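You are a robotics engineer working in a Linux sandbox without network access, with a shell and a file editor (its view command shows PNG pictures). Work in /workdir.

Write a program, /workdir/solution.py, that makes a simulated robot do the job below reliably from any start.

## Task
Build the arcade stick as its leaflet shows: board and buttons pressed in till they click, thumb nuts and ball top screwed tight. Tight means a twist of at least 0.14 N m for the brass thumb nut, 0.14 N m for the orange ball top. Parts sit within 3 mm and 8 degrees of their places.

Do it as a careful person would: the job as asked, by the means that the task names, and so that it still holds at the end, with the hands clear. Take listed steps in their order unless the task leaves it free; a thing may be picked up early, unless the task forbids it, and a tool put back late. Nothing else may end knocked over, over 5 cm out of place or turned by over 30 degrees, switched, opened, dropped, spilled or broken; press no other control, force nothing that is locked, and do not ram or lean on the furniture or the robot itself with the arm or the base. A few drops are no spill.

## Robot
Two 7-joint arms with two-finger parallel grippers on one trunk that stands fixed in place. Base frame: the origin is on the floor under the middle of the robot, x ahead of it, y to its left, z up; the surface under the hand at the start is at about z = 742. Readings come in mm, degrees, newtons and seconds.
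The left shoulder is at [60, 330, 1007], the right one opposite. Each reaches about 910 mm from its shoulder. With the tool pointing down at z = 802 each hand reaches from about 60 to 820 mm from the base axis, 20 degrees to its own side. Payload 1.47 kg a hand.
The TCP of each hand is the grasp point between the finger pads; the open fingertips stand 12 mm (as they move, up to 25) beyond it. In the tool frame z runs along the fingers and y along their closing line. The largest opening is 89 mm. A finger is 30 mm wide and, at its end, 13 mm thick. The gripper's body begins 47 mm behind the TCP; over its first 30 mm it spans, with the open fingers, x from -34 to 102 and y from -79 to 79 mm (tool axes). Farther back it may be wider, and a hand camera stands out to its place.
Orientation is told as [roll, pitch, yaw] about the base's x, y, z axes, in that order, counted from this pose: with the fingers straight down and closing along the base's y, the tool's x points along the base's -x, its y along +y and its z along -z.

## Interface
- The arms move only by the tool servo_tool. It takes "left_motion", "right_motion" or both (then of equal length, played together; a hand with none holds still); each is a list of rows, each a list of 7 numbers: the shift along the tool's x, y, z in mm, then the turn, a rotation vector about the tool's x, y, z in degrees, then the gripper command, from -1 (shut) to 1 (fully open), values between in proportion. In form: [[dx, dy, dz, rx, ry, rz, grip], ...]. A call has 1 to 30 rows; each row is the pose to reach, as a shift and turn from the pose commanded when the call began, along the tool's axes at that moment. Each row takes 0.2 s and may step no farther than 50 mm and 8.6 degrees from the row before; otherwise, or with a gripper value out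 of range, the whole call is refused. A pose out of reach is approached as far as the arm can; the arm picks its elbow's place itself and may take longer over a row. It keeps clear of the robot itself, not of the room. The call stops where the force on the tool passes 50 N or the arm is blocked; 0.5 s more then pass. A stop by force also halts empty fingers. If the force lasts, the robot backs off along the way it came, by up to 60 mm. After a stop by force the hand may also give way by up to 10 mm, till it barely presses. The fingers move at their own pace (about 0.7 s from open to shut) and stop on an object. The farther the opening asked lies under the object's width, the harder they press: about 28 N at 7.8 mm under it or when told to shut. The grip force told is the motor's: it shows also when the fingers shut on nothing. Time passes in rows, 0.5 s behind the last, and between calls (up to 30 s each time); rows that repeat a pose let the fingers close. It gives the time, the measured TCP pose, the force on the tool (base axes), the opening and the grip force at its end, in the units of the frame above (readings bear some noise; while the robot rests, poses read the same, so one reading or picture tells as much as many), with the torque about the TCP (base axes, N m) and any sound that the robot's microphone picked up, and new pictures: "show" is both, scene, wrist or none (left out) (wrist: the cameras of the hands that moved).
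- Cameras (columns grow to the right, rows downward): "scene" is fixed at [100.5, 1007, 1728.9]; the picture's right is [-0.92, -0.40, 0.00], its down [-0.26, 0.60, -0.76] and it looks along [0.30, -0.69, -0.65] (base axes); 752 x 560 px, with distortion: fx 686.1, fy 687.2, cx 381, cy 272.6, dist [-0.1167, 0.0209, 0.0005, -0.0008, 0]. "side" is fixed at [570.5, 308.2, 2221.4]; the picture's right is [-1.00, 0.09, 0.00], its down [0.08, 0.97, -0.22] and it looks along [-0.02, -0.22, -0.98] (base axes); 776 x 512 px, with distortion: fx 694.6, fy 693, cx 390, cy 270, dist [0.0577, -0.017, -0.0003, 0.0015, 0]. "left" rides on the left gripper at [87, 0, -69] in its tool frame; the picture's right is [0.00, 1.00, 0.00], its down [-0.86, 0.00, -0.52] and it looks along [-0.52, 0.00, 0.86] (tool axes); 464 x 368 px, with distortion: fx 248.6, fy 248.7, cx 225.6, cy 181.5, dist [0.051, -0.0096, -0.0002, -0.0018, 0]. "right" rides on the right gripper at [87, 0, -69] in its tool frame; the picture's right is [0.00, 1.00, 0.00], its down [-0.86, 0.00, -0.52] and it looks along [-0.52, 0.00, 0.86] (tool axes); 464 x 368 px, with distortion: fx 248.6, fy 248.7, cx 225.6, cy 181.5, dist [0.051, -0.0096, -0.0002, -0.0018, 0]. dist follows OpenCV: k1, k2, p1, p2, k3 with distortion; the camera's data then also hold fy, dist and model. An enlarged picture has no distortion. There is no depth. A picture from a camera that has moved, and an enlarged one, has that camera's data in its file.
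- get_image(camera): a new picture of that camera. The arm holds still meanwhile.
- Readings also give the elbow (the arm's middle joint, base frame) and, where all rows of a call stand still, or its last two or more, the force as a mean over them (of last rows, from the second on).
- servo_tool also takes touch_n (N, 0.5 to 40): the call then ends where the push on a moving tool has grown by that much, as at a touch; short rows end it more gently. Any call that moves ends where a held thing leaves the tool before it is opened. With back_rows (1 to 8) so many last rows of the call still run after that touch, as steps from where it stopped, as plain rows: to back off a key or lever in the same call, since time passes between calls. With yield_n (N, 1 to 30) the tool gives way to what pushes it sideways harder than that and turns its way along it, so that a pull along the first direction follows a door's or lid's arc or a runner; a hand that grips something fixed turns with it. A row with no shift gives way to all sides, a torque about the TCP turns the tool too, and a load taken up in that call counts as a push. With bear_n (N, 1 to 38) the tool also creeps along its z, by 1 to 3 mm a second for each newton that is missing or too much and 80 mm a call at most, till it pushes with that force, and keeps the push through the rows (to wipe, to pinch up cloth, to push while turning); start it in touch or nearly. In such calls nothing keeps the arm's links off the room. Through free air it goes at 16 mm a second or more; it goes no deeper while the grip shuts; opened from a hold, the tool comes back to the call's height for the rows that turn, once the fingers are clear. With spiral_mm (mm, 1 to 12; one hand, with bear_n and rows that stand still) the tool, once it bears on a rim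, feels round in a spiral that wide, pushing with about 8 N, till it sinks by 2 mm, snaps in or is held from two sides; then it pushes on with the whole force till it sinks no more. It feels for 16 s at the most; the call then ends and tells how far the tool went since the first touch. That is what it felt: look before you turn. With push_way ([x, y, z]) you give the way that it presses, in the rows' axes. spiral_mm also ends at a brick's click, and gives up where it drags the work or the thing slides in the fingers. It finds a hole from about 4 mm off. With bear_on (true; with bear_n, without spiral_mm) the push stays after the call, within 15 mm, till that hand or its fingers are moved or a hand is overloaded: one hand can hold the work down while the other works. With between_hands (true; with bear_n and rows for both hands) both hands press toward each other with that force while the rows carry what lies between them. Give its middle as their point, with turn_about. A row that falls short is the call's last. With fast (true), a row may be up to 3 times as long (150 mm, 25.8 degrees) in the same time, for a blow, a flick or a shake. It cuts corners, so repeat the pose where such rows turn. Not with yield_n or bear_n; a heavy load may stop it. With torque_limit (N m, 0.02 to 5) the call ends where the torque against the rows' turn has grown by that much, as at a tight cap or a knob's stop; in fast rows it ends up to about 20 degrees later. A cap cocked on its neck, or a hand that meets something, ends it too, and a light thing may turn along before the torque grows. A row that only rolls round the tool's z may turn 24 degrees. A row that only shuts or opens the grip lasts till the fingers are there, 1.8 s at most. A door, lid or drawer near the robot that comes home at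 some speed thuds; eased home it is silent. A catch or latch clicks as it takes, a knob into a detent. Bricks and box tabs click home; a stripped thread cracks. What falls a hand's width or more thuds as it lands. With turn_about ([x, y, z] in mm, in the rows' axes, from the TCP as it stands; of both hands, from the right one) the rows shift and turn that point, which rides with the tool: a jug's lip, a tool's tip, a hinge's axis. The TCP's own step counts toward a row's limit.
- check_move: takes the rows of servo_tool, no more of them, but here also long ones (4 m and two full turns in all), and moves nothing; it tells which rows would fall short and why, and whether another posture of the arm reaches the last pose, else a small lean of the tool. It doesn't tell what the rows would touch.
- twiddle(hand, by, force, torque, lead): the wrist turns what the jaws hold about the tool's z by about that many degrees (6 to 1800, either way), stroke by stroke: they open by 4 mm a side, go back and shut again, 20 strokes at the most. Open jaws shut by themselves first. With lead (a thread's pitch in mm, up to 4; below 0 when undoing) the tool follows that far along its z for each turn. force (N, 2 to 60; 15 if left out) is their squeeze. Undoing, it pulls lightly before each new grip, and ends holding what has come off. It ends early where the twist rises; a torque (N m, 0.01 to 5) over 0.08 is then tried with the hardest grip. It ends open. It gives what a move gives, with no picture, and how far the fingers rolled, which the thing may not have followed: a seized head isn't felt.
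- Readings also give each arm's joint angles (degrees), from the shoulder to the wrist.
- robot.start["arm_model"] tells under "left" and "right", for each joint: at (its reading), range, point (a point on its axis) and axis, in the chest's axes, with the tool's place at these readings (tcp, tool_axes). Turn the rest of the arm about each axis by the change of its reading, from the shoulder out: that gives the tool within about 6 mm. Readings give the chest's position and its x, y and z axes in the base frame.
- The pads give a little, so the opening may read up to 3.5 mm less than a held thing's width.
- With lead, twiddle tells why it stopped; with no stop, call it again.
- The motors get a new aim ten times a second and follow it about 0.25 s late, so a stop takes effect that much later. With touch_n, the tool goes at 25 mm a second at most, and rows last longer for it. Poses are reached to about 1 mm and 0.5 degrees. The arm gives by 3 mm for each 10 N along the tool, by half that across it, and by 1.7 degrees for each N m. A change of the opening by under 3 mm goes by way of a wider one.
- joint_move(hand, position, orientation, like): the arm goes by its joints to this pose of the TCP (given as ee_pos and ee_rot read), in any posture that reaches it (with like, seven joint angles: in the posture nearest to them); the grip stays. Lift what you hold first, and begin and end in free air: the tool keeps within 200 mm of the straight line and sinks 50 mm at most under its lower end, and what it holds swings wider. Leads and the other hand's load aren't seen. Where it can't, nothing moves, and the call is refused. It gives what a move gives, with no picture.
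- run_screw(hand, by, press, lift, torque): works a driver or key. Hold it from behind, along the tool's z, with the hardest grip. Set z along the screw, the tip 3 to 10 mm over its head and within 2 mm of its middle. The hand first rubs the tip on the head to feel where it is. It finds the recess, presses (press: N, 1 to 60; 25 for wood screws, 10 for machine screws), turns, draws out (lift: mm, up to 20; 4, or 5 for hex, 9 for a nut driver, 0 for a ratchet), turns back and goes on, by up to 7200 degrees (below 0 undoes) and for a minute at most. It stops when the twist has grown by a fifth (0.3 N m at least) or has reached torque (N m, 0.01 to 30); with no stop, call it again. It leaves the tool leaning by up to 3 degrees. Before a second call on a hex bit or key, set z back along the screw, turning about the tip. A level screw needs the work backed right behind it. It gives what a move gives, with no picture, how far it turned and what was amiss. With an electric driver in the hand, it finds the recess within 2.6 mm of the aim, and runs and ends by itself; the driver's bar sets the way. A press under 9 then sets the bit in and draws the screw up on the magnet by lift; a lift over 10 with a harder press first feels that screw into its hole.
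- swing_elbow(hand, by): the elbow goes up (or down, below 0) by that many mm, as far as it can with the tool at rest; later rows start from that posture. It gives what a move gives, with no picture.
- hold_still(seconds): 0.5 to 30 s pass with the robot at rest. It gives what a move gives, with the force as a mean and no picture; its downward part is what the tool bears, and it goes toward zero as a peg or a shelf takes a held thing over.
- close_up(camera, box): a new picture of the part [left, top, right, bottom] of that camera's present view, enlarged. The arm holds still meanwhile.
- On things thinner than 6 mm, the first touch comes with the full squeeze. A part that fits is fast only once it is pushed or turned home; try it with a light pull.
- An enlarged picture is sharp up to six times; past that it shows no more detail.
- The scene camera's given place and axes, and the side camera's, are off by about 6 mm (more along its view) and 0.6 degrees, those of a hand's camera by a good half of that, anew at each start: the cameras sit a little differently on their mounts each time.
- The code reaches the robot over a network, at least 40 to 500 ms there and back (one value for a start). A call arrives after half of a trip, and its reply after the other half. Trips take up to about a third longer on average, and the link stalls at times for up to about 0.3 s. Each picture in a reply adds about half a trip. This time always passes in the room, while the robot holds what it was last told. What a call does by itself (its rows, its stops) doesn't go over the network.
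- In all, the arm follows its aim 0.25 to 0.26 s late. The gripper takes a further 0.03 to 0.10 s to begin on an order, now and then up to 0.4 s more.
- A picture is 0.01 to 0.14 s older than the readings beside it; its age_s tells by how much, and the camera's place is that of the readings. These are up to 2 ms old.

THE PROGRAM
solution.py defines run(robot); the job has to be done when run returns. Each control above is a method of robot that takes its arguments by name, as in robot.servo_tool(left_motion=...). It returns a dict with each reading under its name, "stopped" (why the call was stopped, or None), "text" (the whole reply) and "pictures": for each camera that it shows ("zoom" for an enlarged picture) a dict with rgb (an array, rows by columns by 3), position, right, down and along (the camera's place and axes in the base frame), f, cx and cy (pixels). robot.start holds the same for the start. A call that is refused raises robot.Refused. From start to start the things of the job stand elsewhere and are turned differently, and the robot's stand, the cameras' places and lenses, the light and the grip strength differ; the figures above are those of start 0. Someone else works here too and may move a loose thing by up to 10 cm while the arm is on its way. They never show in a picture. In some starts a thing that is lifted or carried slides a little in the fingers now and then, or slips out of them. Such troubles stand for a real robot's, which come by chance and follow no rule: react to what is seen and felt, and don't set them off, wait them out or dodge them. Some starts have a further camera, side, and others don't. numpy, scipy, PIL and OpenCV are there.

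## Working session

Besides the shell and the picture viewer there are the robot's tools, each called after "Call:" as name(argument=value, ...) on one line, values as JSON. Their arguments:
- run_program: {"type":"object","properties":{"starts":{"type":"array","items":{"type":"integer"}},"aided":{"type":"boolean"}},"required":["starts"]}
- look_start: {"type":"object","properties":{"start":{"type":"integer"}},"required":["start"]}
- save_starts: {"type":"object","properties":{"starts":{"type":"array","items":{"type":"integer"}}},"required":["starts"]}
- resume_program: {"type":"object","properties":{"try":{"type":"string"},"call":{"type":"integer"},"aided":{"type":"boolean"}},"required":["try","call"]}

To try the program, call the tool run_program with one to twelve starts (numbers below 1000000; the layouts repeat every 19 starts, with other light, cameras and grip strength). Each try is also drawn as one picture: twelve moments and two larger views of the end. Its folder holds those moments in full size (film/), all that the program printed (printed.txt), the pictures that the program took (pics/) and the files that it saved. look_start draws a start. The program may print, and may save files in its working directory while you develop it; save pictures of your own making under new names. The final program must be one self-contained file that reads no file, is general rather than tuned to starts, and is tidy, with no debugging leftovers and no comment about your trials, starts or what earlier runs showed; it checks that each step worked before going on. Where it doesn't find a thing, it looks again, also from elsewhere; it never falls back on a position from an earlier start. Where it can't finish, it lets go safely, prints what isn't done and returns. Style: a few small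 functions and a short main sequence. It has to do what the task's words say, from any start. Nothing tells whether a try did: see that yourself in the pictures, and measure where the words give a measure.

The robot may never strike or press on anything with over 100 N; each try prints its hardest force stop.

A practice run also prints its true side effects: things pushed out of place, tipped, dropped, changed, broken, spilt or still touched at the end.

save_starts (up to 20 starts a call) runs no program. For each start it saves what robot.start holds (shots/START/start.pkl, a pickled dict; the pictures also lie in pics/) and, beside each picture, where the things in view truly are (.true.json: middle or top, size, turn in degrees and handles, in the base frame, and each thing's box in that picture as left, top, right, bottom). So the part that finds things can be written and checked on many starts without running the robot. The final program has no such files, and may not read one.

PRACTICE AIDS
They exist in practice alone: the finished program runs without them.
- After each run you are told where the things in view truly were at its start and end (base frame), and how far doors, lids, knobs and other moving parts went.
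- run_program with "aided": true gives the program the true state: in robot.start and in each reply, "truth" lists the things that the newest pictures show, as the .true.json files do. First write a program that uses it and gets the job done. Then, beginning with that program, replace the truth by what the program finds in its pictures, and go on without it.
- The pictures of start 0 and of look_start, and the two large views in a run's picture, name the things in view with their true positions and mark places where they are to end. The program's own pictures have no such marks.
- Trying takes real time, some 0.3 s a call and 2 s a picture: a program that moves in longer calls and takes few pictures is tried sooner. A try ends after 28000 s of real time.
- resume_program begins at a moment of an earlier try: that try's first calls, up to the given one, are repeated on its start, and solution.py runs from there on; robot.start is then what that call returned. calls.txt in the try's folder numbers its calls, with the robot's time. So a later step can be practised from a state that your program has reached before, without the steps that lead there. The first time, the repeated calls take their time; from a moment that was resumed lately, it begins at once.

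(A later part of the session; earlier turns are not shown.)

```bash
cd /workdir && cat src/c_pictures.py src/d_bench.py
```

```text
# ---------------------------------------------------------------- pictures

def white_balance(rgb):
    """Gains for red, green and blue that give the bench's mat the same colour in each camera."""
    pixels = rgb.reshape(-1, 3).astype(float)
    red, green, blue = pixels.T + 8
    mat = pixels[(blue > 1.04 * red) & (blue < 1.6 * red) & (green > 1.06 * red) & (green > 90)]
    gains = (146, 172, 183) / np.median(mat, axis=0) if len(mat) else np.ones(3)
    return np.float32(gains / gains.min())


def edge_images(image):
    """For four directions, how strong an edge the image has along it, up to 255."""
    dx, dy = cv2.Sobel(image, cv2.CV_32F, 1, 0), cv2.Sobel(image, cv2.CV_32F, 0, 1)
    across = np.sqrt([cv2.transform(d * d, np.ones((1, 3))) for d in (dy, 0.7 * (dy - dx), dx, 0.7 * (dy + dx))])
    return np.clip((across - 0.6 * across[[2, 3, 0, 1]]) * 2.8, 0, 255)


def direction_of(x, y):
    return np.int32(np.round(np.degrees(np.arctan2(y, x)) / 45) % 4)


class View:
    """An undistorted picture from a hand's camera."""

    def __init__(self, picture, arm):
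        self.rgb, self.f = np.uint8(picture["rgb"]), picture["f"]
        self.centre = np.array([picture["cx"], picture["cy"]]) - 0.5
        self.arm, self.tool, self.opening = arm, arm.pose, arm.opening

    @property
    def camera(self):
        return self.tool @ self.arm.mount

    @property
    def eye(self):
        return self.camera[:3, 3]

    def project(self, points):
        local = carry(inv(self.camera), points)
        return self.centre + self.f * local[..., :2] / np.maximum(local[..., 2:], 1)

    def sample(self, image, points):
        return cv2.remap(image, np.float32(self.project(points[None, :, :3])), None, cv2.INTER_NEAREST)[0]

    @cached_property
    def clear(self):
        """1 where the picture isn't hidden by the fingers."""
        mask, tip = np.zeros(self.rgb.shape[:2], np.uint8), fingertip(self.opening)
        mask[3:-3, 3:-3] = 1
        for side in (-1, 1):
            for near, far, back, front in [(-1, 7, 40, -1), (-1, 15, 40, 8), (-6, 30, 90, 34)]:
                corners = [(x, side * (self.opening / 2 + y), tip - z)
                           for x in (-16, 16) for y in (near, far) for z in (back, front)]
                cv2.fillConvexPoly(mask, cv2.convexHull(np.int32(self.project(carry(self.tool, corners)))), 0)
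        return mask

    def coloured(self, colour):
        """255 where the picture has the colour."""
        hsv = cv2.cvtColor(cv2.GaussianBlur(np.minimum(self.rgb * self.arm.gains, 255), None, 0.7), cv2.COLOR_RGB2HSV)
        hsv[..., 0] -= 360 * (hsv[..., 0] > 300)
        return cv2.inRange(hsv, *np.reshape(COLOURS[colour], (3, 2)).T.astype(float))

    def outline(self, shape, pose, floor=0.0):
        """The shape's edges above the floor that this picture shows, in the shape's own frame."""
        edges = shape.outline(carry(inv(pose), self.eye))
        points = carry(pose, edges[:, :3])
        floor = min(floor, points[:, 2].max(initial=0) - 2.5)
        return edges[(self.sample(self.clear, points) > 0) & (points[:, 2] > floor)]

    def support(self, edges, shifts, blur):
        """How well the picture shows the edges after each shift, seen with the blur in mm."""
        zoom = min(1, norm(edges[:, :3].mean(0) - self.eye) / self.f / blur)
        strength = edge_images(cv2.resize(self.rgb, None, fx=zoom, fy=zoom, interpolation=cv2.INTER_AREA))
        at, middle = self.project(edges[:, :3]), edges[:, :3].mean(0)
        ways = direction_of(*(self.project(edges[:, :3] + edges[:, 3:]) - at).T)
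        pixels = np.float32((at + (self.project(middle + shifts) - self.project(middle))[:, None] + 0.5) * zoom - 0.5)
        return sum(cv2.remap(strength[way], pixels[:, ways == way], None, cv2.INTER_LINEAR).sum(1) for way in set(ways)) / len(ways)

    def find_edges(self, edges, reach):
        """For each edge point: the nearest sharp change of colour across it, within the reach in mm.

        Gives its pixel, the normal, whether there is one, and the pixels in a mm."""
        scale = self.f / norm(edges[:, :3].mean(0) - self.eye)
        reach, at = max(2, round(reach * scale)), self.project(edges[:, :3])
        along = self.project(edges[:, :3] + 0.1 * edges[:, 3:]) - at
        along /= norm(along, axis=1, keepdims=True) + 1e-9
        normal, steps = along[:, ::-1] * [1, -1], np.arange(-reach - 1, reach + 1.01, 0.5)
        grid, image = at[:, None] + steps[:, None] * normal[:, None], np.float32(self.rgb)
        lines = [cv2.remap(image, np.float32(grid + side * along[:, None]), None, cv2.INTER_LINEAR,
                           borderMode=cv2.BORDER_REPLICATE) for side in (-1, 0, 1)]
        profile = sum(lines) / 3
        slope, steps = norm(profile[:, 2:] - profile[:, :-2], axis=2), steps[1:-1]
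        slope = np.sqrt(np.maximum(0, slope ** 2 - (0.7 * norm(lines[2] - lines[0], axis=2)[:, 1:-1]) ** 2))
        best = (np.sqrt(slope) * np.exp(-0.4 * (steps / reach) ** 2))[:, 1:-1].argmax(1) + 1
        before, peak, after = (slope[np.arange(len(best)), best + k] for k in (-1, 0, 1))
        offset = steps[best] + 0.25 * np.clip((before - after) / np.minimum(before - 2 * peak + after, -1e-6), -2, 2)
        good = (peak > 5) & (peak >= before) & (peak >= after)
        return at + offset[:, None] * normal, normal, good, np.full(len(at), scale)


def fit_step(model, x, reach, stiffness):
    """Moves x so that the edges of model(x), a list of (view, edges), come onto the pictures' edges."""
    found = [view.find_edges(edges, reach) for view, edges in model(x)]
    pixels, normal, good, scale = map(np.concatenate, zip(*found))

    def misses(x):
        return ((np.vstack([view.project(edges[:, :3]) for view, edges in model(x)]) - pixels) * normal).sum(1)

    miss = misses(x)
    slope = np.array([misses(x + 0.01 * e) - miss for e in np.eye(len(x))]).T / 0.01
    step, spring, reach = 0 * x, np.diag(stiffness), np.maximum(2, reach * scale)
    for width in np.geomspace(reach, np.maximum(0.5, reach / 5), 6):
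        weighted = slope.T * good / (1 + ((miss + slope @ step) / width) ** 2)
        step = -np.linalg.solve(weighted @ slope + spring, weighted @ miss + spring @ x)
    return x + step, np.mean(good & (abs(miss + slope @ step) < np.maximum(1.2, 0.4 * scale)))


LEVEL = np.array([0.3, 0.3, 1e6, 1e6, 1e6, 0.3])
FREE = np.array([0.3, 0.3, 0.3, 0.05, 0.05, 0.05])


def best_shift(views, part, guess, floor, reach=8):
    """The guess shifted to where the views show most of the part's edges, and a score for that."""
    steps = np.linspace(-reach, reach, 19)
    shifts, score = np.array(list(product(steps, steps, steps[abs(steps) <= 8 * (len(views) > 1) + 0.1]))), np.zeros(1)
    for view in views:
        edges = placed(guess, view.outline(part.shape, guess, floor))
        if len(edges):
            score = score + view.support(edges[::len(edges) // 120 + 1], shifts, reach / 10)
    return nudged(guess, shifts[score.argmax()] * score.any()), score.max()


def fit_pose(views, part, guess, stiffness, reach=1.5, floor=0.0):
    """The pose near the guess at which the part matches the views, and the share of its edges that match."""
    def pose_at(x):
        return centred(nudged(guess, turn=x[3:]), part.middle, carry(guess, part.middle) + x[:3])

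    x, quality = np.zeros(6), 0.0
    for reach in np.geomspace(reach, 0.7, 6):
        seen = [(view, view.outline(part.shape, pose_at(x), floor)) for view in views]
        seen = [(view, edges) for view, edges in seen if len(edges) > 10]
        if not seen:
            return guess, 0.0
        x, quality = fit_step(lambda x: [(view, placed(pose_at(x), edges)) for view, edges in seen], x, reach, stiffness)
    return pose_at(x), quality


def track(view, part, guess, stiffness=LEVEL):
    return fit_pose([view], part, best_shift([view], part, guess, 0)[0], stiffness)


def free_fits(views, part, guesses, floor=0.0):
    """Fits from the first of the guesses as it is, and from each of them after a search round it."""
    starts = [guesses[0]] + [best_shift(views, part, pose, floor)[0] for pose in guesses]
    return [fit_pose(views, part, start, FREE, reach, floor) for start, reach in product(starts, (1.5, 4))]


def likelihood(part, pose, floor):
    """Highest for an upright pose on a known level. Only an upright part can reach below the floor, into a hole."""
    lowest, tilt = part.shape.lowest(pose) - TABLE, tilt_of(pose)
    possible = (tilt < 45 or TABLE + lowest > floor - 3) if floor else -2.5 < lowest < max(STAND, *part.levels) + 4
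    is_level = min(abs(lowest - level) for level in (*part.levels, LID)) < 2
    return possible * (1 if is_level else 0.8) * (1 if tilt < 8 else 0.95)


def tumbled(part, guess, floor):
    """Poses near the guess in which a dropped part may lie, or may have caught in the lid if that is the floor."""
    if part is PANEL:
        turns = product((-20, -10, 0, 10, 20), range(-18, 19, 6), range(-10, 11, 5))
        return [raised(guess @ frame(turn=turn), lift) for turn, lift in product(turns, (-12, 0, 12))]
    ways, middle = resting(part, [0], (0, *part.tilts)), carry(guess, part.middle)
    poses = [nudged(way, (*middle[:2], floor or TABLE + TRAY / 2)) for way in ways]
    return poses + [centred(way, part.middle, middle + lift * UP) for way in ways for lift in (0, part.depths[0]) if floor]


def likeliest(views, part, poses, floor):
    """The few poses that the views support best, each after a wide search round it."""
    shifted = [best_shift(views, part, pose, floor, np.clip(0.8 * part.radius, 22, 32)) for pose in poses]
    return [pose for pose, _ in sorted(shifted, key=lambda pair: -pair[1])[:16]]


def turned_to_bush(views, pose):
    """The ball's pose with its underside turned to where the views show its brass bush, if they do."""
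    ways = np.array([unit(way) for way in product(range(-8, 9), repeat=3) if 7 < norm(way) <= 8])
    middle = carry(pose, BALL.middle)
    shown = np.vstack([ways[(ways @ unit(view.eye - middle) > 0.25)
                            & (view.sample(view.coloured("bush"), middle + 16.5 * ways) > 0)] for view in views])
    if len(shown) < 6 or norm(shown.mean(0)) < 0.9:
        return pose
    return centred(frame(turn=turn_between(-UP, shown.mean(0))), BALL.middle, middle)


def identify(views, part, guess, floor):
    """The part's pose near the guess, however it lies or has caught, and the share of its edges that match."""
    def best_of(guesses):
        fits = [(*fit, likelihood(part, fit[0], floor)) for fit in free_fits(views, part, guesses, floor)]
        pose, quality, weight = max(fits, key=lambda fit: fit[1] * fit[2])
        return pose, quality * bool(weight)

    middle = carry(guess, part.middle)
    turns = [(0, 0, 0)] + [(180, 0, 0)] * (180 in part.tilts) + [(0, 0, 180)] * (part is BOARD)
    pose, quality = best_of([centred(guess @ frame(turn=turn), part.middle, middle) for turn in turns])
    if quality < part.sure and part in LOOSE:
        pose, quality = best_of([pose, *likeliest(views, part, tumbled(part, guess, floor), floor)])
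    if part is BALL:
        pose = turned_to_bush(views, pose)
    if tilt_of(pose) < (3 if part is PANEL else 8):
        pose = levelled(part, pose)
        pose[2, 3] = next((TABLE + z for z in part.levels if abs(TABLE + z - pose[2, 3]) < 2), pose[2, 3])
        pose = fit_pose(views, part, pose, LEVEL, 1, floor)[0]
    for colour, spots in part.spots.items():
        share = np.mean([view.sample(view.coloured(colour), placed(pose, spots)) for view in views]) / 255
        quality *= min(1, share / 0.25)
    return pose, quality


def fit_mount(views, panel, spots):
    """Fits a camera's place on its hand to views of spots on the panel. Gives the panel's pose, and the match."""
    arm, mount = views[0].arm, views[0].arm.mount
    shown = [view.project(carry(best_shift([view], PANEL, panel, 0, 24)[0], spot)) for view, spot in zip(views, spots)]

    def pose_at(x):
        arm.mount = mount @ frame(x[3:6], x[6:])
        return nudged(panel, (*x[:2], 0), x[2] * UP)

    def misses(x):
        points = carry(pose_at(x), spots)
        offsets = [(view.project(point) - pixel) * 80 / view.f for view, point, pixel in zip(views, points, shown)]
        return np.r_[np.ravel(offsets), x / (30, 30, 1, 12, 12, 12, 0.3, 0.3, 0.3)]

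    x = least_squares(misses, np.zeros(9), loss="soft_l1").x
    for reach in (6, 5, 4, 3, 2, 1.5, 1, 0.5, 0.3):
        pose = pose_at(x)
        seen = [(view, view.outline(PANEL.shape, pose)) for view in views]
        x, quality = fit_step(lambda x: [(view, placed(pose_at(x), edges)) for view, edges in seen if len(edges)],
                              x, reach, np.r_[[0.1] * 6, [10] * 3])
    return pose_at(x * (quality > 0.6)), quality


# ---------------------------------------------------------------- the map of the bench

CELL, BORDER = 2.0, 80
GRID = np.stack(np.mgrid[160:900:CELL, -640:580:CELL, TABLE:TABLE + 1], -1)[:, :, 0]
ROWS, COLUMNS = SIZE = GRID.shape[:2]


def cell_of(points):
    cells = np.round((np.asarray(points)[..., :2] - GRID[0, 0, :2]) / CELL).astype(int)
    return tuple(np.moveaxis(np.clip(cells, 0, np.subtract(SIZE, 1)), -1, 0))


@dataclass(eq=False)
class Match:
    """A place where a part may be."""
    part: Part
    pose: np.ndarray
    score: float

    @cached_property
    def middle(self):
        return carry(self.pose, self.part.middle)

    def is_near(self, point):
        return norm((self.middle - point)[:2]) < 14


class Scan:
    """Views of the bench that overlap. What they agree on at some level is at that level."""

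    def __init__(self, views):
        self.views, self.layers = views, {}
        self.steepness = [np.uint8(255 * ((view.eye[2] - TABLE) / norm(GRID - view.eye, axis=2)) ** 3) for view in views]

    def slices(self, images, z):
        """The images as they fall on the level z, each with a mask of the cells that it shows."""
        corners = np.float32([(-20, -20), (-20, 20), (20, -20), (20, 20)])
        for view, image in zip(self.views, images):
            cells = corners + np.float32(cell_of(view.eye)[::-1])
            pixels = view.project(np.c_[GRID[0, 0, :2] + CELL * cells[:, ::-1], [TABLE + z] * 4])
            warp = cv2.getPerspectiveTransform(np.float32(pixels), cells)
            yield [np.float32(cv2.warpPerspective(layer, warp, SIZE[::-1])) for layer in (image, view.clear)]

    def layer(self, colour, z):
        """In what share of the views each cell has the colour or, without one, an edge in each of four directions."""
        if (colour, z) not in self.layers:
            total, count, images = 0, 30, [view.coloured(colour) if colour else view.rgb for view in self.views]
            for (image, seen), weight in zip(self.slices(images, z), self.steepness):
                if not colour:
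                    image, seen = edge_images(image), cv2.erode(seen, None)
                total, count = total + seen * weight * image, count + seen * weight
            self.layers[colour, z] = [np.pad(share, BORDER) for share in np.uint8(total / count).reshape(-1, *SIZE)]
        return self.layers[colour, z]

    def support(self, edges, colour=None):
        """How well the views show the edges, or the colour along them, when they are shifted to each cell."""
        total = np.zeros(SIZE, np.uint16)
        ways = direction_of(edges[:, 4], edges[:, 3]) * (not colour)
        for row, column, level, way in np.int32(np.c_[np.round(edges[:, :3] / (CELL, CELL, 4)), ways]):
            total += self.layer(colour, 4 * level)[way][BORDER + row:, BORDER + column:][:ROWS, :COLUMNS]
        return total / np.float32(255 * len(edges))

    def scores(self, part, poses):
        """For each cell, how well the part matches there in the best of the poses, and which one that is."""
        best, which = np.zeros(SIZE, np.float32), np.zeros(SIZE, int)
        for k, pose in enumerate(poses):
            edges = placed(pose, part.shape.outline(carry(inv(pose), 500 * UP)))
            edges = edges[abs(edges[:, 5]) < 0.8]
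            score = self.support(edges[::len(edges) // 80 + 1]) * (1 if tilt_of(pose) < 1 else 0.8)
            for colour, spots in part.spots.items():
                score *= self.support(placed(pose, spots), colour)
            which[score > best], best = k, np.maximum(best, score)
        return best, which

    def search(self, part, poses, count, discount=0.0):
        """The best matches of the part in any of the poses, with their scores less the discount for their cells."""
        (best, which), found = self.scores(part, poses), []
        best -= discount
        for _ in range(count):
            cell = np.unravel_index(best.argmax(), SIZE)
            found.append((nudged(poses[which[cell]], GRID[cell]), best[cell]))
            best[norm(GRID - GRID[cell], axis=2) < min(part.radius + 12, 28)] = 0
        return found

    def heights(self):
        """Over each cell, the lowest level through which the bare mat or the tray is seen."""
        heights = np.full(SIZE, 300, np.float32)
        mat, wood = ([cv2.morphologyEx(view.coloured(colour), cv2.MORPH_OPEN, np.ones((size, size))) for view in self.views]
                     for colour, size in [("mat", 3), ("wood", 7)])
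        for z in (230, 180, 140, 110, 90, 70, 55, 42, 32, 24, 16, TRAY, 0):
            bare = map(np.maximum, mat, wood) if z else mat
            heights[sum(seen * image for image, seen in self.slices(bare, z)) > 400] = z
        before_edge = np.cumsum(heights < 30, axis=0) == 0
        return np.where(before_edge & (GRID[..., 0] < 330), heights.clip(max=30), heights)


def footprint(part, pose, margin):
    mask = np.ones(SIZE, np.uint8)
    cv2.fillConvexPoly(mask, cv2.convexHull(np.int32(cell_of(part.shape.hull(pose))[::-1]).T.copy()), 0)
    return CELL * cv2.distanceTransform(mask, cv2.DIST_L2, 5) <= margin


def hand_points(opening, lean):
    """Points on the fingers, the gripper, its camera and the wrist, which hangs low when the hand leans."""
    tip, y = fingertip(opening), opening / 2
    half = [(x, y + out, tip - back) for x in np.arange(-15, 16, 5) for out, back in [(0, 0), (6, 0), (13, 10), (28, 34)]]
    half += [(x, y, z) for x, z in [(-34, -77), (-34, -47), (0, -47), (34, -47)] for y in (10, 33, 56, 79)]
    half += [(x, y, -47) for x in (56, 79, 102) for y in (8, 25)]
    half += [(x, y, z) for x, y in [(-50, 0), (-35, 35), (0, 50), (35, 35)] for z in (-120, -180, -240)]
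    half += [(-50 - lean, y, z) for y in (15, 45) for z in (-240, -300)]
    return np.vstack([half, np.multiply(half, (1, -1, 1))])


class Bench:
    """How high things stand over each cell of the bench, and where parts have been taken from."""

    def __init__(self):
        self.heights, self.emptied, self.stands = np.full(SIZE, 300, np.float32), np.zeros(SIZE, bool), np.zeros(SIZE, bool)

    def renew(self, heights):
        """The stands are of the tray's wood, so the pictures don't show their height."""
        self.heights = np.where(self.stands, heights.clip(STAND + 8), heights)

    def stamp(self, part, pose):
        self.heights[footprint(part, pose, 4)] = part.shape.hull(pose)[:, 2].max() - TABLE

    def stamp_case(self, case, steps):
        """Enters the case as it is after these steps, with the nuts standing for their studs."""
        cells, levels = footprint(CASE, case, 3), np.arange(2, 120, 3)
        columns = carry(inv(case), GRID[cells])[:, None] + levels[:, None] * UP
        solid = CASE.shape.contains(columns, 3) | (levels <= (LID if is_covered(steps) else TRAY))
        for part, place in steps + [(NUT, (*stud, LID)) for stud in STUDS]:
            solid |= part.shape.contains(columns - place, 2)
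        self.heights[cells] = (solid * levels).max(1)

    def clear(self, part, pose):
        cells, level = footprint(part, pose, 6), part.shape.lowest(pose) - TABLE
        self.heights[cells] = np.minimum(self.heights[cells], max(0, round(level) - 6))
        self.emptied |= footprint(part, pose, 20)
        self.stands |= norm(GRID + STAND * UP - pose[:3, 3], axis=2) < 11 * (level == STAND)

    def bareness(self, point, radius):
        """The share of a circle round the point on which nothing stands."""
        return np.mean(self.heights[cell_of(circle(point, radius))] <= 16)

    def way_out(self, point, radius, floor):
        """The short shift that brings a circle round the point farthest from what stands above the floor."""
        def clutter(shift):
            rings = np.vstack([circle(point + share * shift, radius + 10) for share in (0.5, 1, 1.5)])
            return (self.heights[cell_of(rings)] - floor).clip(0, 20).sum()

        return min(circle(0 * UP, 30, 12)[:, :3], key=clutter)

    def crowding(self, tools, opening, target, floor=0.0):
        """For each pose of the tool, how much of what stands above the floor would be in its way or hide the target."""
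        openings = np.broadcast_to(opening, len(tools))
        points = np.array([carry(tool, hand_points(width, 180 - tilt_of(tool))) for tool, width in zip(tools, openings)])
        sight = np.array([np.linspace(target, carry(tool, CAMERA), 28)[3:] for tool in tools])
        cost = 6.0 * (TABLE + self.heights[cell_of(sight)] > sight[..., 2]).sum(1)
        for size, weight in [(3, 1.0), (9, 0.15)]:
            tops = cv2.dilate(self.heights, np.ones((size, size)))[cell_of(points)]
            cost += weight * np.clip(TABLE + tops + size - points[..., 2], 0, 25).sum(1, where=tops > floor)
        return cost
```

```bash
cd /workdir && cat src/e_arms.py
```

```text
# ---------------------------------------------------------------- the arms

TRAVEL = TABLE + 150       # the hands cross the bench at this height,
FRONT = 530                # and no farther out than this, since tall things stand at its back
TWIST = 0.2


class Setback(Exception):
    """Something didn't work, and may be tried again."""


class NotThere(Setback):
    """A close look didn't show the part."""


class Rig:
    """The robot, with its latest readings and whether it has heard a part click home."""

    def __init__(self, robot):
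        self.robot, self.reply, self.clicked = robot, robot.start, False

    def call(self, control, **arguments):
        self.reply = self.ask(control, **arguments)
        return self.reply

    def ask(self, control, **arguments):
        try:
            reply = getattr(self.robot, control)(**arguments)
        except self.robot.Refused as refusal:
            raise Setback(f"{control} was refused: {refusal}")
        self.clicked |= bool(re.search("heard.*(snap|click)", reply["text"]))
        return reply


class Arm:
    def __init__(self, rig, name):
        start = rig.robot.start
        self.rig, self.name, self.side, self.grip = rig, name, 1 if name == "left" else -1, 1.0
        self.shoulder = np.add(start["chest position"], start["arm_model"][name]["point"][0])
        self.rest = self.wound(self.shoulder + (290, self.side * 190, 0), 70)
        self.lens = lens = start["pictures"][name]
        camera = frame(lens["position"])
        camera[:3, :3] = np.array([lens["right"], lens["down"], lens["along"]]).T
        self.mount, self.gains = inv(self.pose) @ nudged(camera), white_balance(lens["rgb"])

    def read(self, key):
        return np.array(self.rig.reply[f"{self.name}_{key}"], float)

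    @property
    def pose(self):
        return tool_pose(self.read("ee_pos"), *self.read("ee_rot")[::-1])

    @property
    def opening(self):
        return float(self.read("opening"))

    @property
    def is_twisted(self):
        return any(abs(self.read("joint angles")[[0, 2, 4]]) > (120, 80, 50))

    @property
    def is_parked(self):
        return self.is_at(self.rest) and all(abs(self.read("joint angles")[[2, 4]]) < 25)

    def is_at(self, pose):
        return norm((self.pose - pose)[:3, 3]) < 6 and norm(turn_of(inv(pose) @ self.pose)) < 3

    # Planning

    def bearing(self, point):
        x, y, _ = point - self.shoulder
        return np.degrees(np.arctan2(y, x))

    def winding(self, tool):
        """How far the wrist is wound in this pose, from 0 to 360 degrees. It can't turn through 0."""
        return self.side * (heading_of(tool) - self.bearing(carry(tool, WRIST))) % 360

    def wound(self, tcp, winding):
        return tool_pose(tcp, self.bearing(tcp) + self.side * winding)

    def strain(self, tool):
        """A cost that grows as the pose, or the one over it, nears the arm's limits."""
        wrist = carry(tool, WRIST) + max(0, TRAVEL - tool[2, 3]) * UP - self.shoulder
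        along, winding = wrist @ tool[:3, 2], self.winding(tool)
        stretch = np.hypot(np.sqrt(wrist @ wrist - along ** 2) - 76, along)
        beyond = np.array([(stretch - 600) / 35, (55 - winding) / 25, (winding - 270) / 42,
                           (280 - norm(wrist[:2])) / 100, (190 - wrist[0]) / 80]).clip(0)
        return np.inf if beyond.max() > 1.6 else 20 * beyond @ beyond + abs(winding - 100) / 40

    def route(self, start, goal):
        """Up, back to the front of the bench, across the way round that the wrist allows, out and down."""
        tops = [raised(pose, max(0, TRAVEL - pose[2, 3])) for pose in (start, goal)]
        ends = [nudged(top, (min(0, FRONT - top[0, 3]), 0, 0)) for top in tops]
        windings = [self.winding(start), self.winding(goal)]
        if np.allclose(start, self.pose):
            joint = 180 + self.read("joint angles")[6]
            windings[0] = joint + wrap(windings[0] - joint)
        turn = self.side * (windings[1] - windings[0]) + self.bearing(carry(goal, WRIST)) - self.bearing(carry(start, WRIST))
        lean = turn_of(inv(nudged(start, turn=turn * UP)) @ goal)
        across = [nudged(ends[0], share * (ends[1] - ends[0])[:3, 3], share * turn * UP) @ frame(turn=share * lean)
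                  for share in (0, 1 / 3, 2 / 3, 1)]
        return [tops[0], *across, tops[1], goal]

    def motion(self, poses):
        """The poses as rows, with turns that run on past half a circle."""
        rows, turn, back = [], 0, inv(self.pose)
        for pose in poses:
            short = turn_of(back @ pose)
            turn = min(short, short * (1 - 360 / (norm(short) + 1e-9)), key=lambda way: norm(way - turn))
            rows.append(np.r_[(back @ pose)[:3, 3], turn, self.grip].tolist())
        return {self.name + "_motion": rows}

    def can_visit(self, goals, may_unwind):
        """Whether the hand gets to the goals in turn, if need be after the arm has taken another posture."""
        poses = sum((self.route(a, b) for a, b in zip([self.pose, *goals], goals)), [])
        text = self.rig.ask("check_move", **self.motion(poses))["text"]
        if may_unwind and "another posture" in text and not self.is_parked:
            self.park()
            return self.can_visit(goals, False)
        return "every row is in reach" in text

    # Moving

    def play(self, poses, **options):
        return self.rig.call("servo_tool", **self.motion(poses), **options)["stopped"]

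    def move(self, *poses, step=45.0, **options):
        """Moves through the poses; gives the reason if it was stopped."""
        while poses:
            path = glide(self.pose, poses, step)
            path, poses = path[:20], path[20:]
            stopped = self.play(path if poses else path + path[-1:], **options)
            if stopped:
                return stopped

    def travel(self, goal, **options):
        *across, goal = self.route(self.pose, goal)
        stopped = self.move(*across, *glide(across[-1], [goal], 20), **options)
        stopped = stopped or (not self.is_at(goal) and self.move(goal, touch_n=10))
        if stopped or not self.is_at(goal):
            raise Setback(f"the {self.name} hand didn't get there: {stopped or 'out of reach'}")

    def park(self):
        """Goes out of the way, in an unwound posture."""
        if not self.is_at(self.rest):
            self.move(*self.route(self.pose, self.rest))
        if not self.is_at(self.rest):
            self.move(raised(self.pose, self.rest[2, 3] - self.pose[2, 3]))
        if not self.is_parked:
            self.rig.call("joint_move", hand=self.name, position=self.rest[:3, 3].tolist(),
                          orientation=[0, 0, heading_of(self.rest)], like=[10 * self.side - 30, -25, 0, 135, 0, 70, -110])

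    def settle(self, pose, tolerance):
        """Comes down onto the pose in short steps, each of which takes out some of the last one's sideways error."""
        for k in range(4, -1, -1):
            aim = nudged(pose, 0.6 * k * UP + (k < 4) * 0.3 * (self.pose - pose)[:3, 3] * (1, 1, 0))
            if self.move(aim, step=12, touch_n=8) or norm((self.pose - pose)[:2, 3]) < tolerance:
                break

    def lower(self, pose, force):
        """Goes straight down to the pose's height, or till it touches; gives how far above that it ends."""
        self.move(raised(self.pose, pose[2, 3] - self.pose[2, 3]), step=3, touch_n=force)
        return self.pose[2, 3] - pose[2, 3]

    def bear(self, force, **options):
        self.play([self.pose] * 6, bear_n=force, **options)

    def feel_in(self, pose, slack, gently):
        """Lowers what it holds to the pose, feeling round if it catches; tells whether it came within the slack."""
        if gently:
            self.lower(pose, 4)
        elif all(self.lower(pose, force) > slack and self.opening > 3 for force in (5, 12)):
            self.bear(8, spiral_mm=3, push_way=(-UP @ self.pose[:3, :3]).tolist())
        return self.pose[2, 3] - pose[2, 3] <= slack

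    # The fingers

    def set_opening(self, width):
        self.grip = float(np.clip(2 * width / 88.8 - 1, -1, 1))

    def work_fingers(self, width):
        self.set_opening(width)
        self.play([self.pose])

    def let_go(self):
        self.work_fingers(self.opening + 10)
        self.move(raised(self.pose, 25), step=8)

    def twiddle(self, by, **options):
        """Turns what is in the jaws; tells whether the twist rose as high as it should."""
        text = self.rig.call("twiddle", hand=self.name, by=by, **options)["text"]
        slipped = re.search(r"strokes slip, at about ([\d.]*\d) N m", text)
        return "rose to the torque" in text or bool(slipped) and float(slipped[1]) > 0.9 * TWIST

    def tighten(self, lead):
        """Screws down what is in the jaws; tells whether it came tight twice running."""
        options = dict(force=20, lead=lead, torque=TWIST)
        return any(self.twiddle(1440, **options) and self.twiddle(180, **options) for _ in range(4))

    # The camera

    def facing(self, point, distance, yaw, pitch=0.0):
        """The tool's pose from which its camera has the point in the middle of the picture."""
        return centred(tool_pose(point, yaw, pitch), carry(self.mount, distance * UP), point)

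    def look(self, point=None, radius=np.inf):
        """A picture of the whole view, or of the given radius round the point."""
        lens, size = self.lens, np.array(self.lens["rgb"].shape[1::-1])
        local = UP if point is None else carry(inv(self.pose @ self.mount), point)
        flat = local[:2] / local[2]
        middle = (lens["f"] * flat * (1 + lens["dist"][0] * flat @ flat) + [lens["cx"], lens["cy"]]) / size
        half = np.clip(lens["f"] * radius / local[2] / size[1], 1 / 12, 1 / 2)
        middle = np.clip(middle, half, 1 - half)
        box = np.round(np.r_[(middle - half) * size, (middle + half) * size]).astype(int).tolist()
        return View(self.rig.ask("close_up", camera=self.name, box=box)["pictures"]["zoom"], self)

    def look_at(self, part, pose):
        return self.look(carry(pose, part.middle), max(part.radius, part.height / 2) + 14)

    def calibrate(self, panel):
        """Looks at the panel from many sides to learn how the camera sits on the hand; gives the panel's pose."""
        views, spots = [], [(0, 0, 3)] * 2 + [(-50, -15, 3)] * 3 + [(20, -20, 3), (0, 0, 3)]
        stands = [(320, 60, 0, 130, 80), (320, 60, 0, 130, -80), (175, 60, 0, 55, 0), (250, 140, 15, 85, 0),
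                  (175, 230, 0, 55, 0), (175, 230, 0, 55, 0), (300, 230, 0, 130, -60)]
        for point, (distance, winding, pitch, radius, aside) in zip(carry(panel, spots), stands):
            bearing = self.bearing(point)
            aim = carry(upright(point, bearing), (0, aside, 0))
            self.move(*self.route(self.pose, self.facing(aim, distance, bearing + self.side * winding, pitch)))
            views.append(self.look(point, radius))
        panel, quality = fit_mount(views, panel, spots)
        if quality <= 0.6:
            raise Setback(f"the {self.name} camera doesn't see the panel where it was")
        return panel
```

```bash
cd /workdir && sed -n 1,260p src/f_job.py
```

```text
# ---------------------------------------------------------------- grasps

BRUSH = 2.0                # how far the shut fingertips may be aimed into what a part lies on
PITCHES = (-20, 65)        # between these the hand clears the mat


@dataclass(eq=False)
class Grasp:
    part: Part
    tool: np.ndarray
    width: float
    held: np.ndarray               # the part's pose in the tool's frame
    risk: float = 0.0              # a cost for holding less well than others
    shut: float = 0.0              # the opening that the fingers are told to close to

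    def tool_for(self, pose):
        return pose @ inv(self.held)

    @property
    def opening(self):
        """With which the fingers come down."""
        return self.width + (8 if self.part is PANEL else 14)

    @property
    def pitch(self):
        """The tool's pitch at which the part is upright."""
        return np.degrees(np.arctan2(self.held[0, 2], -self.held[2, 2]))

    @property
    def lean_left(self):
        """How far from upright the part must be set down."""
        return abs(self.pitch - np.clip(self.pitch, *PITCHES))


def above_table(tool, width, points=()):
    """How far the fingertips, or the lowest of the points, are above the table."""
    corners = carry(tool, [(x, 0, fingertip(width)) for x in (-15, 15)])
    return np.vstack([corners, *points])[:, 2].min() - TABLE


def panel_grasps(pose, pitch=45):
    """The fingers are too wide for the holes, but with the tool pitched a corner of each goes into one."""
    depth = min(9, pose[2, 3] + 2.7 - TABLE)
    for a, b in combinations(np.array(HOLES["red"] + HOLES["yellow"]), 2):
        width = norm(b - a) - 2 * np.sqrt(15 ** 2 - depth ** 2)
        for flip in (-90, 90):
            tool = tool_pose(0 * UP, np.degrees(np.arctan2(*(b - a)[::-1])) + flip, pitch)
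            tool = centred(tool, (-15, 0, fingertip(width)), np.r_[(a + b) / 2, 3 - depth])
            yield Grasp(PANEL, pose @ tool, width, inv(tool), risk=1.8 * (64 - norm(b - a)))


def flat_grasps(part, pose, pitch=20):
    """The fingertips would ride over a thin part that lies flat, so it is pinched lightly between their corners."""
    width = part.grips[0][1]
    for yaw in ANY_TURN:
        tool = centred(tool_pose(0 * UP, yaw, pitch), (-15, 0, fingertip(width)), pose[:3, 3] - BRUSH * UP)
        yield Grasp(part, tool, width, inv(tool) @ upright(pose[:3, 3], yaw), shut=width - 3.5)


def grasps(part, pose, floor):
    """The ways to take the part: from above or with a lean, mid-pad or off it, and always square to its axis."""
    turns = np.arange(0, 360, part.period or 15)
    if not part.period and 10 < tilt_of(pose) < 170:
        turns = np.degrees(np.arctan2(pose[2, 1], pose[2, 0])) + np.array([0, 180])
    for turn, (across, width), pitch, aside in product(turns, part.grips, (-20, -10, 0, 10, 20, 30), (0, -8, 8)):
        jaws = pose @ upright(0 * UP, turn + across)
        if abs(jaws[2, 1]) < 0.4:
            tool = tool_pose(0 * UP, heading_of(jaws), pitch)
            tool = centred(tool, (aside, 0, fingertip(width) - part.bite), carry(pose, part.band * UP))
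            shortfall = max(0, floor - above_table(tool, width))
            risk = 1.5 * abs(aside) + shortfall + 20 * max(0, shortfall + 1 - part.bite - min(3, part.height / 4))
            tool = raised(tool, max(0, shortfall - BRUSH))
            yield Grasp(part, tool, width, inv(tool) @ pose @ upright(0 * UP, turn), risk)


def grasps_for(part, pose, floor):
    if part is WASHER and tilt_of(pose) < 3 and pose[2, 3] < TABLE + floor + 1.5:
        return list(flat_grasps(part, pose))
    return list(panel_grasps(pose) if part is PANEL else grasps(part, pose, floor))


def is_seated(part, pose, seat):
    """Whether the part is in its place, or needs only to be pressed or screwed home."""
    offset = inv(seat) @ pose
    turned = part.period and abs(wrap(yaw_of(offset), part.period)) > 4
    slack = part.depths[1] + 1 if part.crown or part.lead else max(2.5, part.depths[1] / 4)
    return norm(offset[:2, 3]) < (8 if part is PANEL else 2.8) and offset[2, 3] < slack and tilt_of(offset) < 8 and not turned


# ---------------------------------------------------------------- the job

TRIES = 10                 # for each step of the leaflet
CROWDED = 200              # from this cost on, the hand feels its way
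AIMS = [0 * UP, *circle(0 * UP, 0.9, 6)[[0, 2, 4, 1, 3, 5], :3]]       # for a part that doesn't go in at once


class Job:
    def __init__(self, robot):
        self.rig = Rig(robot)
        self.arms = [Arm(self.rig, "left"), Arm(self.rig, "right")]
        self.bench, self.is_calibrated = Bench(), False
        self.arm = self.case = self.grasp = self.first_scan = None
        self.shaft = 0 * UP                             # how far the lever's shaft stands from its place
        self.surveys, self.setbacks, self.matches, self.missed, self.done = 0, 0, [], [], []
        self.last_seen, self.visited = None, []         # the present part's pose, and the poses tried for it
        self.balked = []                                # the tool's poses in which the fingers didn't get hold of it

    @property
    def covered(self):
        return is_covered(self.done)

    @property
    def landmark(self):
        """What the case is known by, and how high up that is."""
        return (lid_with(self.done), RIM) if self.covered else (CASE, 0)

    def on_case(self, point):
        return self.case is not None and CASE_ROOM.contains(carry(inv(self.case), point))

    def floor_under(self, part, pose):
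        """The level of what is round the part: the mat, the tray or the lid."""
        if self.covered and self.on_case(carry(pose, part.middle)):
            return LID
        return TRAY * (part.shape.lowest(pose) > TABLE + TRAY - 2.5)

    def use(self, arm):
        for other in self.arms:
            if other is not arm:
                other.park()
        self.arm = arm
        return arm

    def go_to_best(self, options):
        """Of the options (cost, arm, poses to visit, label), starts on the best that can be done; gives its label."""
        now, may_unwind = {arm: arm.pose for arm in self.arms}, not self.grasp or self.grasp.part is not PANEL

        def rating(option):
            cost, arm, poses, _ = option
            effort = norm((poses[0] - now[arm])[:3, 3]) + abs(arm.winding(poses[0]) - arm.winding(now[arm]))
            repeats = sum(other is arm and norm((poses[0] - pose)[:3] * (1, 1, 1, 0.03)) < 0.6 for other, pose in self.visited)
            return cost + effort / 25 + 40 * repeats + arm.strain(poses[0]) + arm.strain(poses[-1])

        rated = sorted(((rating(option), option) for option in options), key=lambda pair: pair[0])
        for total, (cost, arm, poses, label) in rated[:40]:
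            if total < np.inf and self.use(arm).can_visit(poses, may_unwind):
                self.visited.append((arm, poses[0]))
                arm.travel(poses[0], **{"touch_n": 12} if cost >= CROWDED else {})
                return label
        raise Setback("no hand can get there")

    # Finding things

    def scan(self):
        """Views of the whole bench, each time from other places."""
        views, aside = [], (0, 60, -40)[self.surveys % 3]
        stops = [(390, 450), (390, 250), (390, 50), (560, 50), (560, 250), (560, 450)]
        for arm in self.arms:
            self.use(arm).set_opening(0)
            for winding, route in [(38, stops), (200, stops[::-1])]:
                for x, y in route:
                    tcp = np.array([x, arm.side * (y + aside), TABLE + 245])
                    arm.move(*arm.route(arm.pose, arm.wound(tcp, winding)))
                    views.append(arm.look())
        self.surveys += 1
        return views

    def survey(self):
        """Maps the bench, and notes where the case is and where the parts that are left may be."""
        views = self.scan()
        if not self.is_calibrated:
            panel = Scan(views).search(PANEL, resting(PANEL, [STAND], [0]), 1)[0][0]
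            for arm in self.arms[::-1]:
                panel = self.use(arm).calibrate(panel)
        scan, self.is_calibrated, self.matches = Scan(views), True, []
        self.first_scan = self.first_scan or scan
        self.bench.renew(scan.heights())
        if self.case is None:
            part, level = self.landmark
            self.locate_case(raised(scan.search(part, resting(part, [level], [0]), 1)[0][0], -level))
        for part, count in Counter(part for part, _ in STEPS[len(self.done):]).items():
            matches = self.look_for(part, scan)
            self.matches += matches
            for match in sorted(matches, key=lambda match: -match.score)[:count]:
                self.bench.stamp(part, match.pose)

    def look_for(self, part, scan):
        """The part's likeliest places. One that has got lost isn't likely where something looked like it before."""
        is_lost = part is STEPS[len(self.done)][0] and (self.last_seen is not None or self.setbacks > 1)
        lid = (LID,) * self.covered
        poses = resting(part, part.levels + lid, [0]) + resting(part, (0, TRAY, *lid) if is_lost else [0], part.tilts)
        sought, before = FALLEN_LEVER if is_lost and part is LEVER else part, 0.0
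        if is_lost:
            before = cv2.dilate(self.first_scan.scores(sought, poses)[0], None)
            before[self.bench.emptied] = np.median(before)
        found = scan.search(sought, poses, 9 if part is NUT else 5, 0.6 * before)
        return [self.weigh(part, *match) for match in found]

    def weigh(self, part, pose, score):
        """A match counts for less among other things, and for nothing where its like is already built in."""
        match = Match(part, pose, score)
        if not self.on_case(match.middle):
            match.score *= 0.6 + 0.4 * self.bench.bareness(match.middle, part.radius + 12)
        if any(other is part and match.is_near(carry(self.case, place)) for other, place in self.done):
            match.score = 0
        return match

    def rating(self, match):
        """Low where the part was missed before or another one matches better."""
        doubts = [other for other in self.matches if other.score > match.score]
        doubts += [other for other in self.missed if other.part is match.part]
        return match.score * 0.6 ** sum(match.is_near(other.middle) for other in doubts)

    def find(self, part):
        """Looks closely at the likeliest places of the part till it is there; gives its pose."""
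        if self.last_seen is not None:
            with suppress(NotThere):
                return self.inspect(part, self.last_seen)
        likely = sorted((match for match in self.matches if match.part is part), key=self.rating, reverse=True)[:3]
        for match in [match for match in likely if self.rating(match) > 0.5 * self.rating(likely[0])]:
            self.matches.remove(match)
            with suppress(NotThere):
                return self.inspect(part, match.pose)
            self.missed.append(match)
        raise Setback(f"no {part.name} is in sight")

    def inspect(self, part, guess):
        """Gives the part's pose near the guess; looks once more if it was seen only at the pictures' border."""
        for _ in range(2):
            middle = carry(guess, part.middle)
            floor = (TABLE + LID) * (self.covered and self.on_case(middle))
            guess, quality = identify(self.views_of(part, guess), part, guess, floor)
            if norm(carry(guess, part.middle) - middle) < 12 or not 0.75 * part.match < quality < part.sure:
                break
        if quality < part.match:
            raise NotThere(f"the {part.name} isn't where it was expected")
        return guess

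    def views_of(self, part, guess):
        """Close pictures from two sides, or from all round a loose ball."""
        middle, views = carry(guess, part.middle), []
        count, likeness = (3, 0.72) if part is BALL and middle[2] < TABLE + 80 else (2, 0.89)
        for _ in range(count):
            options = []
            for arm in self.arms:
                tools = [arm.facing(middle, 225 + 0.7 * part.radius, *turn) for turn in product(ANY_TURN, (0, -20, 20))]
                tools = [tool for tool in tools
                         if all((tool @ arm.mount)[:3, 2] @ view.camera[:3, 2] < likeness for view in views)]
                options += [(crowding + 180 - tilt_of(tool), arm, [tool], None)
                            for tool, crowding in zip(tools, self.bench.crowding(tools, 89, middle))]
                arm.set_opening(89)
            self.go_to_best(options)
            views.append(self.arm.look_at(part, guess))
        return views

    def locate_case(self, guess):
        (part, level), self.case = self.landmark, None
        self.case = raised(self.inspect(part, raised(guess, level)), -level)

    def follow_case(self):
        """Sees where the covered case is now, from where the hand stands."""
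```

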